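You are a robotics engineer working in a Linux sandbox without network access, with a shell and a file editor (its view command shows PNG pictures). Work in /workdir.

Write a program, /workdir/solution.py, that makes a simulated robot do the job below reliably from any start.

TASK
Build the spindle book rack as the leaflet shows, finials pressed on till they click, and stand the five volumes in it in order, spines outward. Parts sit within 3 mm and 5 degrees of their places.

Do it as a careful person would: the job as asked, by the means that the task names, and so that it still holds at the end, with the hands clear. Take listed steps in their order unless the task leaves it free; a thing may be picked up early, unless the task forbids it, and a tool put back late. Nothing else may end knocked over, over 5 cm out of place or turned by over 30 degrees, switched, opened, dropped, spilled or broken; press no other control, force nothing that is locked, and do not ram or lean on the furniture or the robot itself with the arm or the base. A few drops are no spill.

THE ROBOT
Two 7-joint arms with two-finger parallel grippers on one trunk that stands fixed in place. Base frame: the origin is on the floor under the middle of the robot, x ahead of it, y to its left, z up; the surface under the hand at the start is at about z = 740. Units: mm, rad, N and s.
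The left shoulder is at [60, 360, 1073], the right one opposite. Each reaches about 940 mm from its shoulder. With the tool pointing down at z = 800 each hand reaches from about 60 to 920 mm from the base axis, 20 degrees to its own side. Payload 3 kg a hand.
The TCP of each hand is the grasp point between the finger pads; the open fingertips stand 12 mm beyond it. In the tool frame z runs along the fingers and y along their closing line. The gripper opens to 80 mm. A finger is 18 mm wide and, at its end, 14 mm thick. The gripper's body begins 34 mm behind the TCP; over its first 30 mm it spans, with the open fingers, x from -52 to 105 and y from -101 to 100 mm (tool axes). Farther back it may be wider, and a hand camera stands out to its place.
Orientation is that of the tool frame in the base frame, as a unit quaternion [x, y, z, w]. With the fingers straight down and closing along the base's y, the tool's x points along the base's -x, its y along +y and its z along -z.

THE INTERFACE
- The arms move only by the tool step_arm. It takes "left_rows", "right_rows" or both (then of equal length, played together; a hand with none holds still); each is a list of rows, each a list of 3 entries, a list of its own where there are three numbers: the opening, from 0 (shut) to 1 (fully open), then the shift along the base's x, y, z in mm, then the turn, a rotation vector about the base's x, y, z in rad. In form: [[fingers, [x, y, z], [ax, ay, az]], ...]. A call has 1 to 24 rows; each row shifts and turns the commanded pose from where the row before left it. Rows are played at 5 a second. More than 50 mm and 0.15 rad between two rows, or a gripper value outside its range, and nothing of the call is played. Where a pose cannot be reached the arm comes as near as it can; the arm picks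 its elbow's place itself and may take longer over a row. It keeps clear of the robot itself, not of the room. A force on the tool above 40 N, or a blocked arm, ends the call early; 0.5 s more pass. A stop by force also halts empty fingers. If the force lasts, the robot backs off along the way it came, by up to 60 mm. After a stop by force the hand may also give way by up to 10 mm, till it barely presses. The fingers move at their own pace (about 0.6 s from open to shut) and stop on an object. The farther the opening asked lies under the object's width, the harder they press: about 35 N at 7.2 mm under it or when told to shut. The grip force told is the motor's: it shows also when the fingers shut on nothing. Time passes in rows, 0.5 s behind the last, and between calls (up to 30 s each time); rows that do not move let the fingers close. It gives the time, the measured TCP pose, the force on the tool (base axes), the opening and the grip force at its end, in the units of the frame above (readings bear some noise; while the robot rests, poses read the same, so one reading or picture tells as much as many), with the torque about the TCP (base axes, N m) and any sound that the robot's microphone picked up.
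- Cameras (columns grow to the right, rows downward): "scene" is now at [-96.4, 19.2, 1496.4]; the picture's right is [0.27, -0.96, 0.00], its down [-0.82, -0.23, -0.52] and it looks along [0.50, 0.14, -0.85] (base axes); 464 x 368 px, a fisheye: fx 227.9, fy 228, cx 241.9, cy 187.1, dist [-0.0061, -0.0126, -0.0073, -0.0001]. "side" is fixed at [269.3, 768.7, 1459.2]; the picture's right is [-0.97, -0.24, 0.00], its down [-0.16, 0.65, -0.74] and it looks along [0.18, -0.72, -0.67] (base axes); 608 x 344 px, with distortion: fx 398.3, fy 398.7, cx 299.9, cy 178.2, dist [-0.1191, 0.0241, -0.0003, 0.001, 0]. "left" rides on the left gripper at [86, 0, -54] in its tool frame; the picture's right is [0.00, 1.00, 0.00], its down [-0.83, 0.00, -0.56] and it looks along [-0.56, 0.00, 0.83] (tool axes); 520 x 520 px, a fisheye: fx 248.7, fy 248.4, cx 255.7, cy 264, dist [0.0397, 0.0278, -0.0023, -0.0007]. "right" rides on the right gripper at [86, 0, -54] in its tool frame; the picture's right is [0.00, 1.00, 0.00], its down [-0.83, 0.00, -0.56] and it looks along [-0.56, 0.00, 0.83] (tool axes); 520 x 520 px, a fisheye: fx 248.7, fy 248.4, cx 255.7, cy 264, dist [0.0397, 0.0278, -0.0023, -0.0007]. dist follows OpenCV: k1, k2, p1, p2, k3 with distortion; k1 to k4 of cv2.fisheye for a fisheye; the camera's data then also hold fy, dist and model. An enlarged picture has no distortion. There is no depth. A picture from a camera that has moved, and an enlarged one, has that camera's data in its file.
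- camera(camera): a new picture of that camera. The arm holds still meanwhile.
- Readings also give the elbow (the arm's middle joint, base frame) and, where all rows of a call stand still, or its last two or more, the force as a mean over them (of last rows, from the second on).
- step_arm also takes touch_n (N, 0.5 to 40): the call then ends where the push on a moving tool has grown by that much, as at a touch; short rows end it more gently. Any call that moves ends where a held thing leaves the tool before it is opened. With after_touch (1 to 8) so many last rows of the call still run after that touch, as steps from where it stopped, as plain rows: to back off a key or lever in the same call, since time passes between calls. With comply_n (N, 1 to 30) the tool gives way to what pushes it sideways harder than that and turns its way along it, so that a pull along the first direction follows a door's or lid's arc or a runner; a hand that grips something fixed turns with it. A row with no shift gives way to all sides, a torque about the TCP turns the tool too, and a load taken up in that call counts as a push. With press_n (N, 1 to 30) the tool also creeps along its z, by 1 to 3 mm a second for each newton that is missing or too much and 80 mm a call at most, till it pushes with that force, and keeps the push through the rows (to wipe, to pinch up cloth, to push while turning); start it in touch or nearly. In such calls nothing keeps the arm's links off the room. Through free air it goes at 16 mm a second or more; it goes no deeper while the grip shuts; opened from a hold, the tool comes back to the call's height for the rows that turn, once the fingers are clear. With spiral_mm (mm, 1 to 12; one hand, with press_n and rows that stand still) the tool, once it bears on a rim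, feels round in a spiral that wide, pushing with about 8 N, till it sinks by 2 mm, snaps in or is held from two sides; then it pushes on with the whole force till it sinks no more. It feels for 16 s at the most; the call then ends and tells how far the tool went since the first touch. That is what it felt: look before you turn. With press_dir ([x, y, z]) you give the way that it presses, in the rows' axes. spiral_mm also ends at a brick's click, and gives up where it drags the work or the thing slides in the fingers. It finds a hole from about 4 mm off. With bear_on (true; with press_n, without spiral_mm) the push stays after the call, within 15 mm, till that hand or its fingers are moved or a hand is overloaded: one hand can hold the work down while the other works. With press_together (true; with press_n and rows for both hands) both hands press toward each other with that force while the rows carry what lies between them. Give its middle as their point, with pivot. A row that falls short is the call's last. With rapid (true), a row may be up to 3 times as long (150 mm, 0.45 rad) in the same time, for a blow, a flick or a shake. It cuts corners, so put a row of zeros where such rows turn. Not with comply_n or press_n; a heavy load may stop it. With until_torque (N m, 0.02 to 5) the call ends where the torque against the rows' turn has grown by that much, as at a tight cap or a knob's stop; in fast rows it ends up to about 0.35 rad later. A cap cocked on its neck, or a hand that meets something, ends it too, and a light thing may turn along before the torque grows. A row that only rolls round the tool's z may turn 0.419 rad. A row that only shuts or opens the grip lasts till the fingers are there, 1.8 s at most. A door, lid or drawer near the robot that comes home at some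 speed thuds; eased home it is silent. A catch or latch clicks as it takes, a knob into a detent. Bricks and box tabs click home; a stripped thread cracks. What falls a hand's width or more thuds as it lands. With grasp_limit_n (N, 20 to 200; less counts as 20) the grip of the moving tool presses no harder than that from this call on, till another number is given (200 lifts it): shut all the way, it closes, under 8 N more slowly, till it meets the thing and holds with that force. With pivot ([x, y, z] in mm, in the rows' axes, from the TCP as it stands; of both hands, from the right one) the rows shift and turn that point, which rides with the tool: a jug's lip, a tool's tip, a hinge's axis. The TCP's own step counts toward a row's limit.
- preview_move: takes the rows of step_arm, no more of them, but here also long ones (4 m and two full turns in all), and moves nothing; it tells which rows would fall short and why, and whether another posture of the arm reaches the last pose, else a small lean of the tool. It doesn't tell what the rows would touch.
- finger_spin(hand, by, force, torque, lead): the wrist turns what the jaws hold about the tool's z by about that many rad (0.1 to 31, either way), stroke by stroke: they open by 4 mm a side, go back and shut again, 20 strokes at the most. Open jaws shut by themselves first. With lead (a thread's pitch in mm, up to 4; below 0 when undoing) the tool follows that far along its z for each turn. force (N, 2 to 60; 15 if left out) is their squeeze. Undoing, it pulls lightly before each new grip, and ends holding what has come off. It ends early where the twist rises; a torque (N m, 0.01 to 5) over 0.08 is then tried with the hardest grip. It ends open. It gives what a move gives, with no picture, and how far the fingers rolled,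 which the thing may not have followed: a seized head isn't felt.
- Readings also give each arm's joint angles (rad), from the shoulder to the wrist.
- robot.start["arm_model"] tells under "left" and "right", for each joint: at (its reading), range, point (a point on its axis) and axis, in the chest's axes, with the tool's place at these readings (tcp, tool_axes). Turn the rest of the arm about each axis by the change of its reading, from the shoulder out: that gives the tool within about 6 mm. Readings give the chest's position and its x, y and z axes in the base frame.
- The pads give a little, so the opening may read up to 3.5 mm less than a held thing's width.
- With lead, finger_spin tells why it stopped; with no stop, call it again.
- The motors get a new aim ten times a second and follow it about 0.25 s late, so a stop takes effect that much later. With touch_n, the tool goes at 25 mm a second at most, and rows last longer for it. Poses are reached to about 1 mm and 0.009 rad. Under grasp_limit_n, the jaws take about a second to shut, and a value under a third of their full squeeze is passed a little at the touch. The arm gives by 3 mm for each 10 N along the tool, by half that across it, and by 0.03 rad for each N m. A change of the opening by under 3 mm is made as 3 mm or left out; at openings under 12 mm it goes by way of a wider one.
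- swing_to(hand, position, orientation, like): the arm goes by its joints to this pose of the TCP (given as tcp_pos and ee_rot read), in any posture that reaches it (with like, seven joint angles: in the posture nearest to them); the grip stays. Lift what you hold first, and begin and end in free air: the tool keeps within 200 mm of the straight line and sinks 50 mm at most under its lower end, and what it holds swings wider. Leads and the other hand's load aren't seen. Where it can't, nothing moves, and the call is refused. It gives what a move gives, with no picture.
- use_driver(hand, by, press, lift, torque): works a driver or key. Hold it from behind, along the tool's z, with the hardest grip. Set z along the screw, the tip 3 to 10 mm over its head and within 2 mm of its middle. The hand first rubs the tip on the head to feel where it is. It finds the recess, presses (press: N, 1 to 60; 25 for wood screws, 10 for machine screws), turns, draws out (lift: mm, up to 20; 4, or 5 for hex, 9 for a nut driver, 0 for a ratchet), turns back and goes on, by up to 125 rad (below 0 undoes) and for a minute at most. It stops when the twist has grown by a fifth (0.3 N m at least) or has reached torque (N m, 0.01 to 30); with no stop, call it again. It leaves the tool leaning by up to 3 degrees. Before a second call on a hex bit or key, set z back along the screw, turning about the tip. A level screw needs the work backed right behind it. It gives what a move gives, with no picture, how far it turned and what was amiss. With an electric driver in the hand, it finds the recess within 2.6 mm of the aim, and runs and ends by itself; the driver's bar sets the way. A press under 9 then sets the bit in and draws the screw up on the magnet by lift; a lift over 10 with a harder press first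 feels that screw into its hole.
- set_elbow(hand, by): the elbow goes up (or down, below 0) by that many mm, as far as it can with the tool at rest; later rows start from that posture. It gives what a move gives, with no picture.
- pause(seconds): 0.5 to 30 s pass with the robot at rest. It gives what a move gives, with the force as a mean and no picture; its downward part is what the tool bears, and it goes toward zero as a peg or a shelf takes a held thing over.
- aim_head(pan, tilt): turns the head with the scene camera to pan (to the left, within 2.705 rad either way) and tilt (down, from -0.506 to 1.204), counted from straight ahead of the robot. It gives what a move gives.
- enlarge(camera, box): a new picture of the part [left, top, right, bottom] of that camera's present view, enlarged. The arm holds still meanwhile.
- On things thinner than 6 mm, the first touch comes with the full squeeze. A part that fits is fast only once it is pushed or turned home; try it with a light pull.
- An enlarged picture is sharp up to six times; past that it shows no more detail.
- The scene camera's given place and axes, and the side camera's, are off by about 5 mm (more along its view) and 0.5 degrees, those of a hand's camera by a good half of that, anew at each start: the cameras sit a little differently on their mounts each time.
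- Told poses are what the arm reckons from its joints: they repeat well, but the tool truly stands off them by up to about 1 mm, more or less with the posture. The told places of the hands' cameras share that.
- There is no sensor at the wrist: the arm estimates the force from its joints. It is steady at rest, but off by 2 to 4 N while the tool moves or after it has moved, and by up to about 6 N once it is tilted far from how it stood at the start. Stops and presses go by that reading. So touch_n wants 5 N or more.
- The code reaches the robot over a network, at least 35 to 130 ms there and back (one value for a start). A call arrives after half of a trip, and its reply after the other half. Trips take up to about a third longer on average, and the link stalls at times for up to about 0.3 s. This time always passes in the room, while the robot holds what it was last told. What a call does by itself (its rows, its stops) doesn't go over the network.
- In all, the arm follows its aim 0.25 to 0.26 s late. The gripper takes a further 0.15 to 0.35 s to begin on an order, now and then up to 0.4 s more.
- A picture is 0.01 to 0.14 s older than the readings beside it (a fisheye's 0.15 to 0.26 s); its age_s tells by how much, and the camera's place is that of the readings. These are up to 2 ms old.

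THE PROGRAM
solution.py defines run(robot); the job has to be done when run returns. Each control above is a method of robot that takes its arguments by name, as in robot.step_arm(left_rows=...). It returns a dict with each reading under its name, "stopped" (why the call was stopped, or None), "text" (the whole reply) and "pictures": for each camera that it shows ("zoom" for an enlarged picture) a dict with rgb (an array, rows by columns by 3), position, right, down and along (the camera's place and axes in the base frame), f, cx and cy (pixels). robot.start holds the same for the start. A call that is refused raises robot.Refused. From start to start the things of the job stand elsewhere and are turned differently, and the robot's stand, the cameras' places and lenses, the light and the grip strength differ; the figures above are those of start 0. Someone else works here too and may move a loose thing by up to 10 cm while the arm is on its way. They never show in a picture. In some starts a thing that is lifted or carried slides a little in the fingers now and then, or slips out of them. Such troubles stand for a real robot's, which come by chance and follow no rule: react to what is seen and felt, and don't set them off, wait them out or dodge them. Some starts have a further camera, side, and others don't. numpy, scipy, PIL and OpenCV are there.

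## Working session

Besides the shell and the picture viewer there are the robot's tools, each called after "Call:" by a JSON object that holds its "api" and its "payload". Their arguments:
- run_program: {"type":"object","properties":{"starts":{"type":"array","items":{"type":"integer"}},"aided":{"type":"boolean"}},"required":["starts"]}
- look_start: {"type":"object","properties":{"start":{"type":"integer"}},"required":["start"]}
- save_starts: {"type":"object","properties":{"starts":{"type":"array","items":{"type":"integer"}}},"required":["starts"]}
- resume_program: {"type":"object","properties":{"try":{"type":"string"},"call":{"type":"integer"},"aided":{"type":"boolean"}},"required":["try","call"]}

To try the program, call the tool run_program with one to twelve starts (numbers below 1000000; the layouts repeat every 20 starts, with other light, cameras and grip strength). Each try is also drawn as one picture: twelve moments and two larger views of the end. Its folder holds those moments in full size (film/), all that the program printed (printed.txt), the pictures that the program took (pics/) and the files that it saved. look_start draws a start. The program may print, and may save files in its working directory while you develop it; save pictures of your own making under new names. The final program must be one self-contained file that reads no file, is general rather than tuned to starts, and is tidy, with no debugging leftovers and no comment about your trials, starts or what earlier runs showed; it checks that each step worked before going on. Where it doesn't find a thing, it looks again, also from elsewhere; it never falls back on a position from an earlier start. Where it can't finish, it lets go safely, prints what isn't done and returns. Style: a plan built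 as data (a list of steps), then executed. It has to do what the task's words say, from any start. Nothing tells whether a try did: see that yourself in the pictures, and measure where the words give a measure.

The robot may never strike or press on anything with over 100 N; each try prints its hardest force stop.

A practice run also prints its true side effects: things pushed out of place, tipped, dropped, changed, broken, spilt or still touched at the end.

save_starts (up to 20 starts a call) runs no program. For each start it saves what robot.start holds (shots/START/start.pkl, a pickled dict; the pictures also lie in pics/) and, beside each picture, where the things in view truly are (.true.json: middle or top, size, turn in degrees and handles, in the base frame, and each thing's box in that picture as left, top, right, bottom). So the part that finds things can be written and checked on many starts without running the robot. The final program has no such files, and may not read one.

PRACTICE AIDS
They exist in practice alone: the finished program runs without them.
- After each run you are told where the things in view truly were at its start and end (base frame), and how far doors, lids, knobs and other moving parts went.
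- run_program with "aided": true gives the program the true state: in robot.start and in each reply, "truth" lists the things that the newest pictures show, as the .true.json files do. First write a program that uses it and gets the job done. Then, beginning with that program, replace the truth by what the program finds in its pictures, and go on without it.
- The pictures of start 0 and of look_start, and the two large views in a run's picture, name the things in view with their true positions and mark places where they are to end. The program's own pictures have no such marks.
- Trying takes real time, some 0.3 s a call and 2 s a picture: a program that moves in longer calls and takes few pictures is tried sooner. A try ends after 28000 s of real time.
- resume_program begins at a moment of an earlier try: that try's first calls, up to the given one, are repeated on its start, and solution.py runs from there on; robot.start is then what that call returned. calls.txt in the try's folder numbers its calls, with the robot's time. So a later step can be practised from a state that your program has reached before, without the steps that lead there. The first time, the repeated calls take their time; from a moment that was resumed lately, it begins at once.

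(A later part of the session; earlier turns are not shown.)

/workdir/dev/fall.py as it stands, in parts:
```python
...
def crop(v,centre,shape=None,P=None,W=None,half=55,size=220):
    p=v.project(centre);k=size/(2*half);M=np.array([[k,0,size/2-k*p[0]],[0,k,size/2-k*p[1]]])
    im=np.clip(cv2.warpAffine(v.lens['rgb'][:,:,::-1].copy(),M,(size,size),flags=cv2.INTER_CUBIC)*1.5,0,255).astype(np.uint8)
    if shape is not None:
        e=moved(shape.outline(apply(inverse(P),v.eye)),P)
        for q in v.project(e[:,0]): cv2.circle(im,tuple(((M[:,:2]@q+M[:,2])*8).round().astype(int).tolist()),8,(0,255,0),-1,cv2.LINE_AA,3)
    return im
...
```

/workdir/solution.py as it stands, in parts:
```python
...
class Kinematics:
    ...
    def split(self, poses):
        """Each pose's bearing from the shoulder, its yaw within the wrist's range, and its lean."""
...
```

View /workdir/tmp/final_d.png

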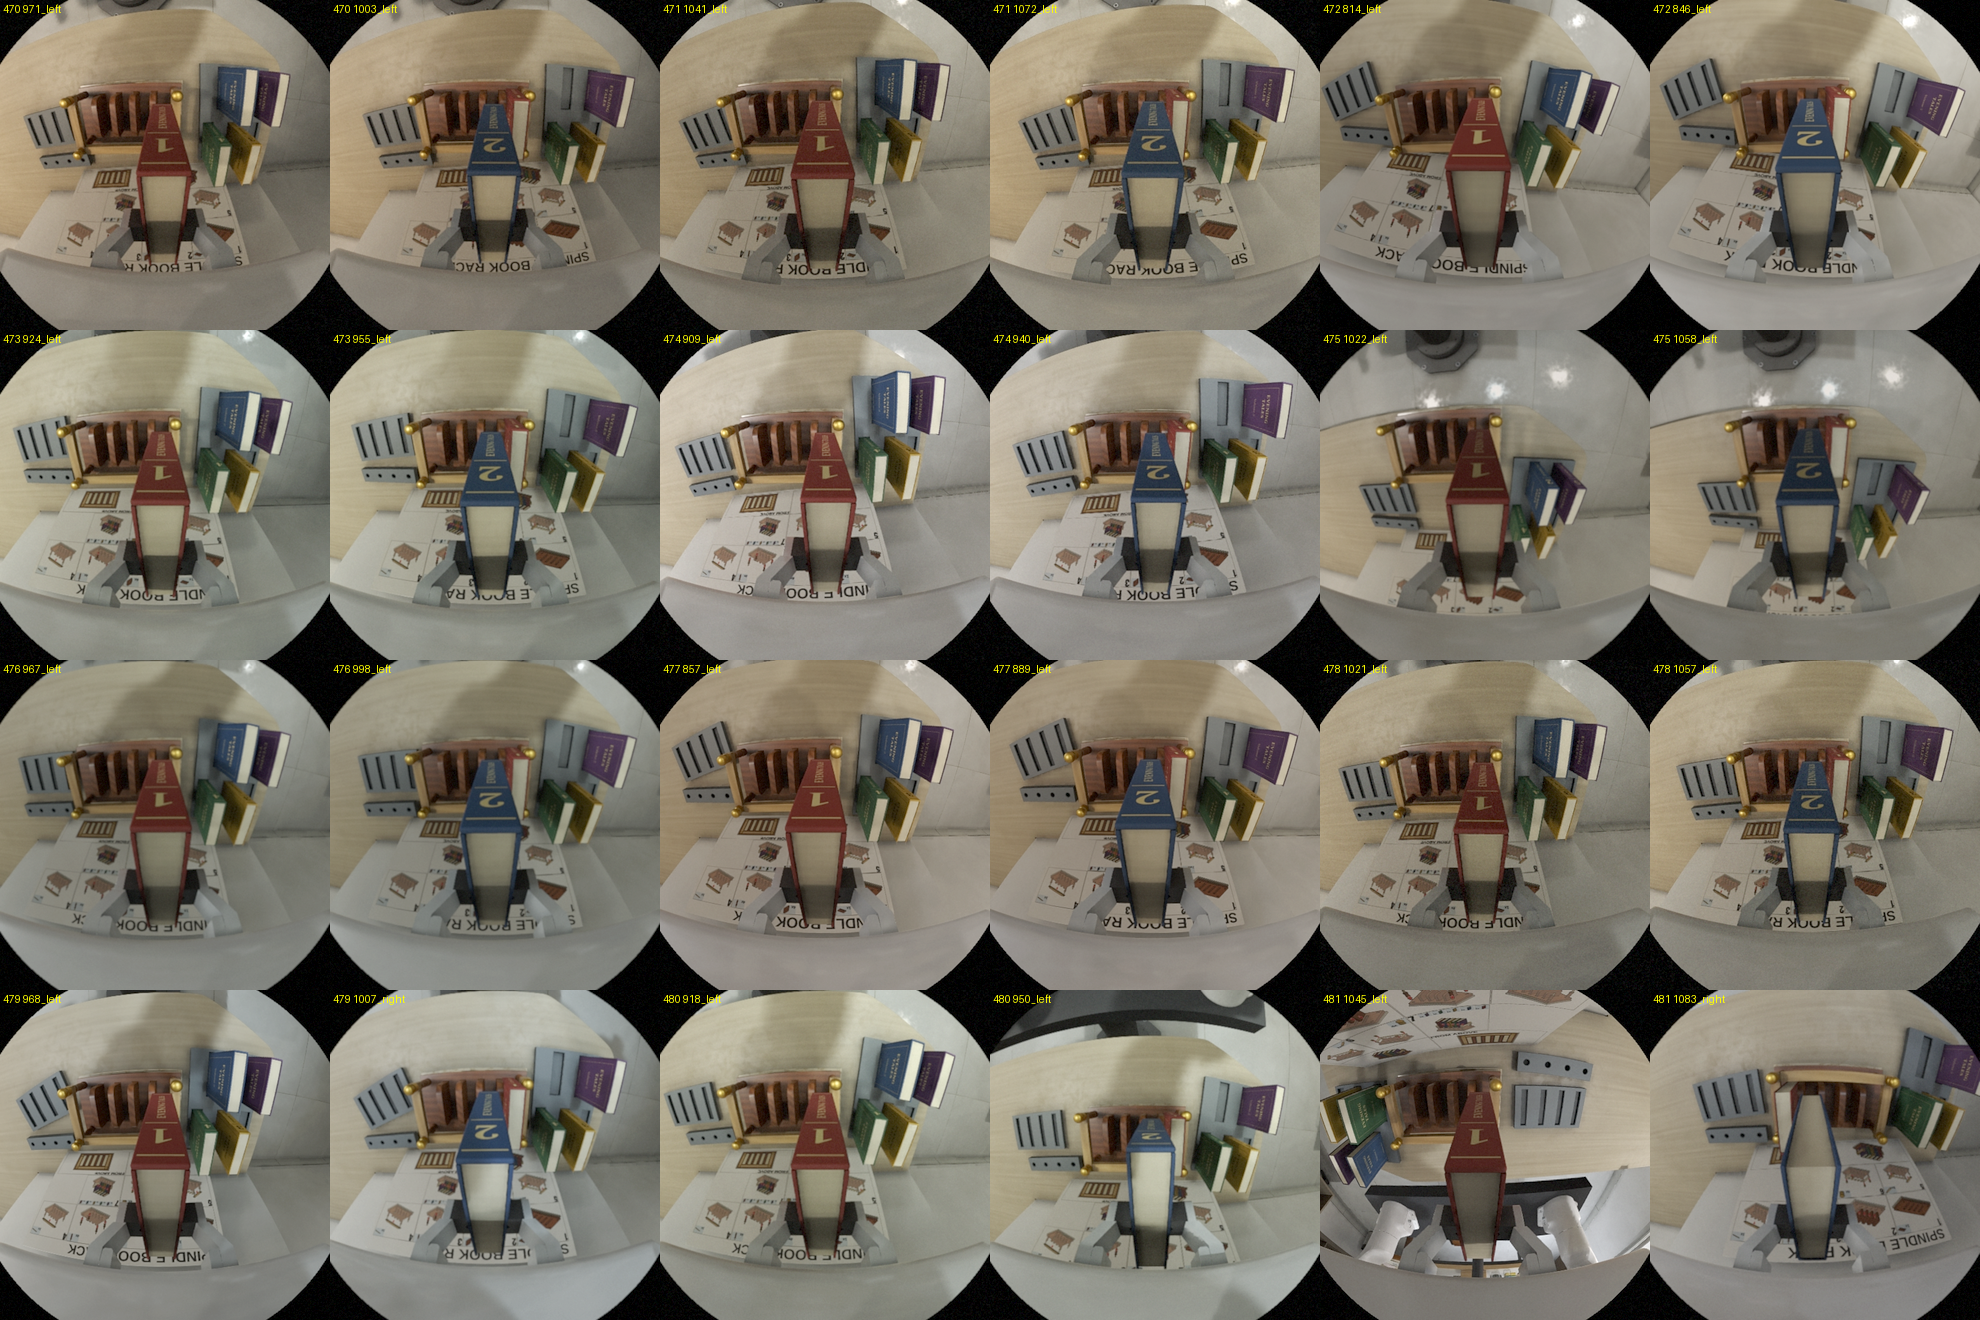

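```bash
cd /workdir; cat > tmp/final_e.py <<'EOF'
import glob, os, numpy as np
from PIL import Image, ImageDraw
W,H=480,360
runs=sorted(glob.glob('runs/092_*'))
im=Image.new('RGB',(W*4,H*3)); dr=ImageDraw.Draw(im)
for r,d in enumerate(runs):
    P=sorted((int(os.path.basename(p).split('_')[0]),p) for p in glob.glob(d+'/pics/*.png'))
    n,p=[(n,p) for n,p in P if n and not p.endswith('zoom.png')][-3]
    a=Image.open(p).convert('RGB').crop((130,110,410,320)).resize((W,H),Image.LANCZOS)
    a=Image.fromarray((255*(np.asarray(a)/255.)**0.65).astype('uint8'))
    x,y=(r%4)*W,(r//4)*H
    im.paste(a,(x,y)); dr.text((x+3,y+3),f'{d[-3:]} {os.path.basename(p)[:-4]}',fill=(255,0,0))
im.save('tmp/final_e.png')
EOF
python3 tmp/final_e.py; md5sum solution.py runs/092_start470/solution.py
```

```text
377d8ac0834eab58579be42f00cde5c3  solution.py
377d8ac0834eab58579be42f00cde5c3  runs/092_start470/solution.py
```

View /workdir/tmp/final_e.png

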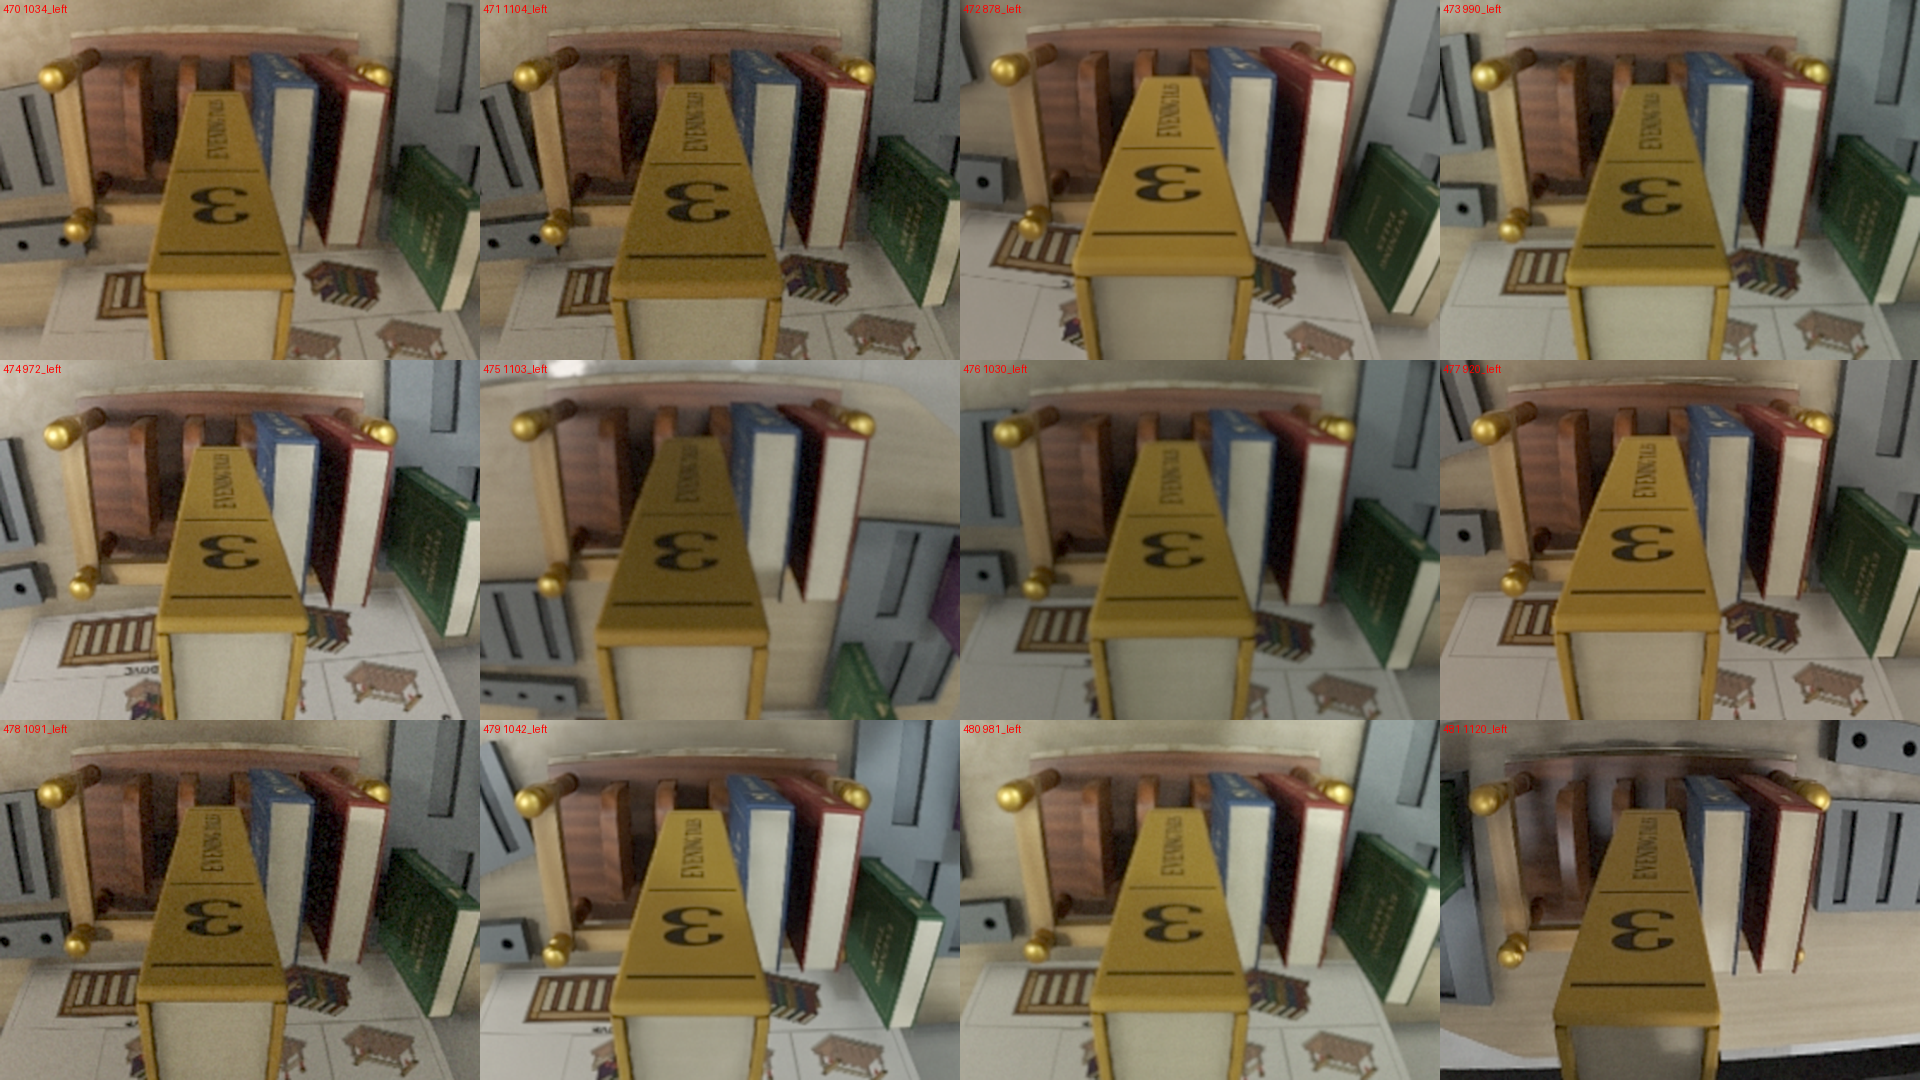

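```bash
cd /workdir; sed -i 's/\]\[-3\]/][-4]/; s/(130,110,410,320)/(110,100,390,310)/; s/final_e.png/final_f.png/' tmp/final_e.py && python3 tmp/final_e.py
```

```text
(no output)
```

View /workdir/tmp/final_f.png

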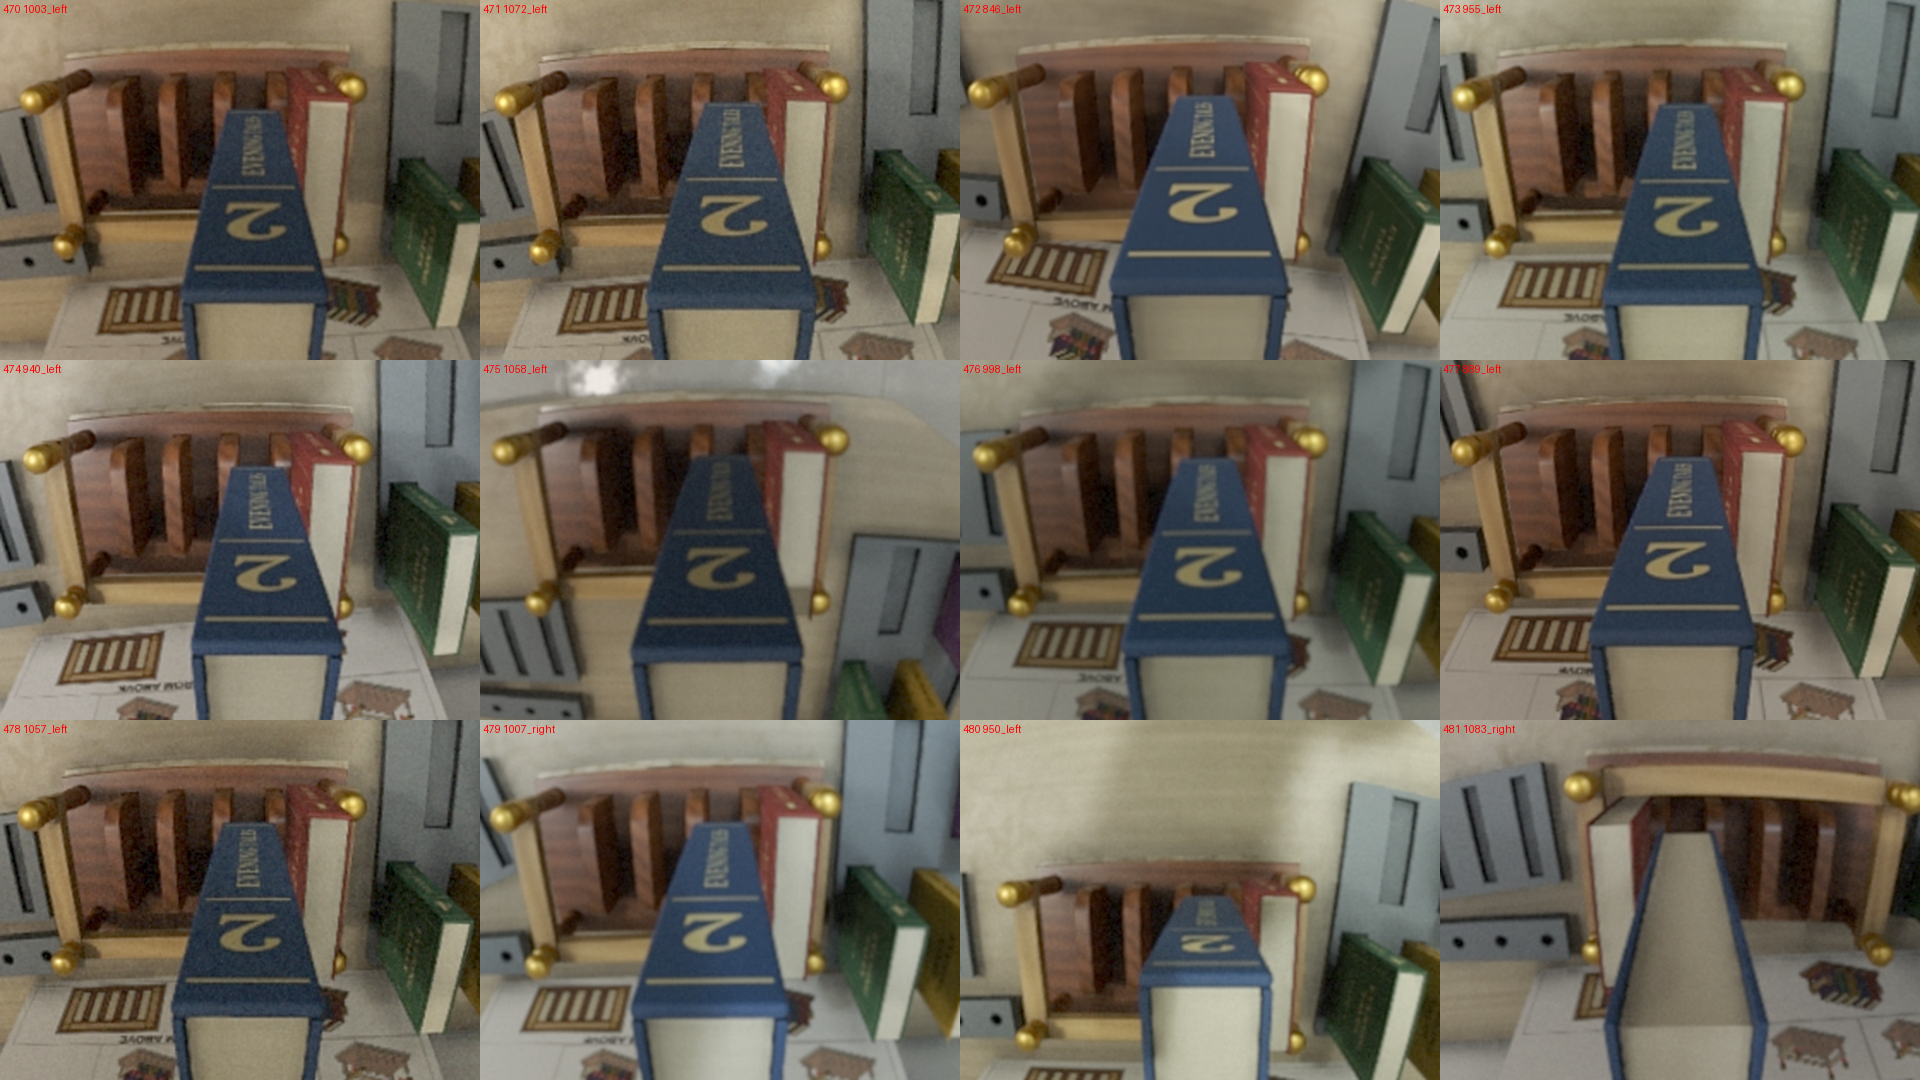

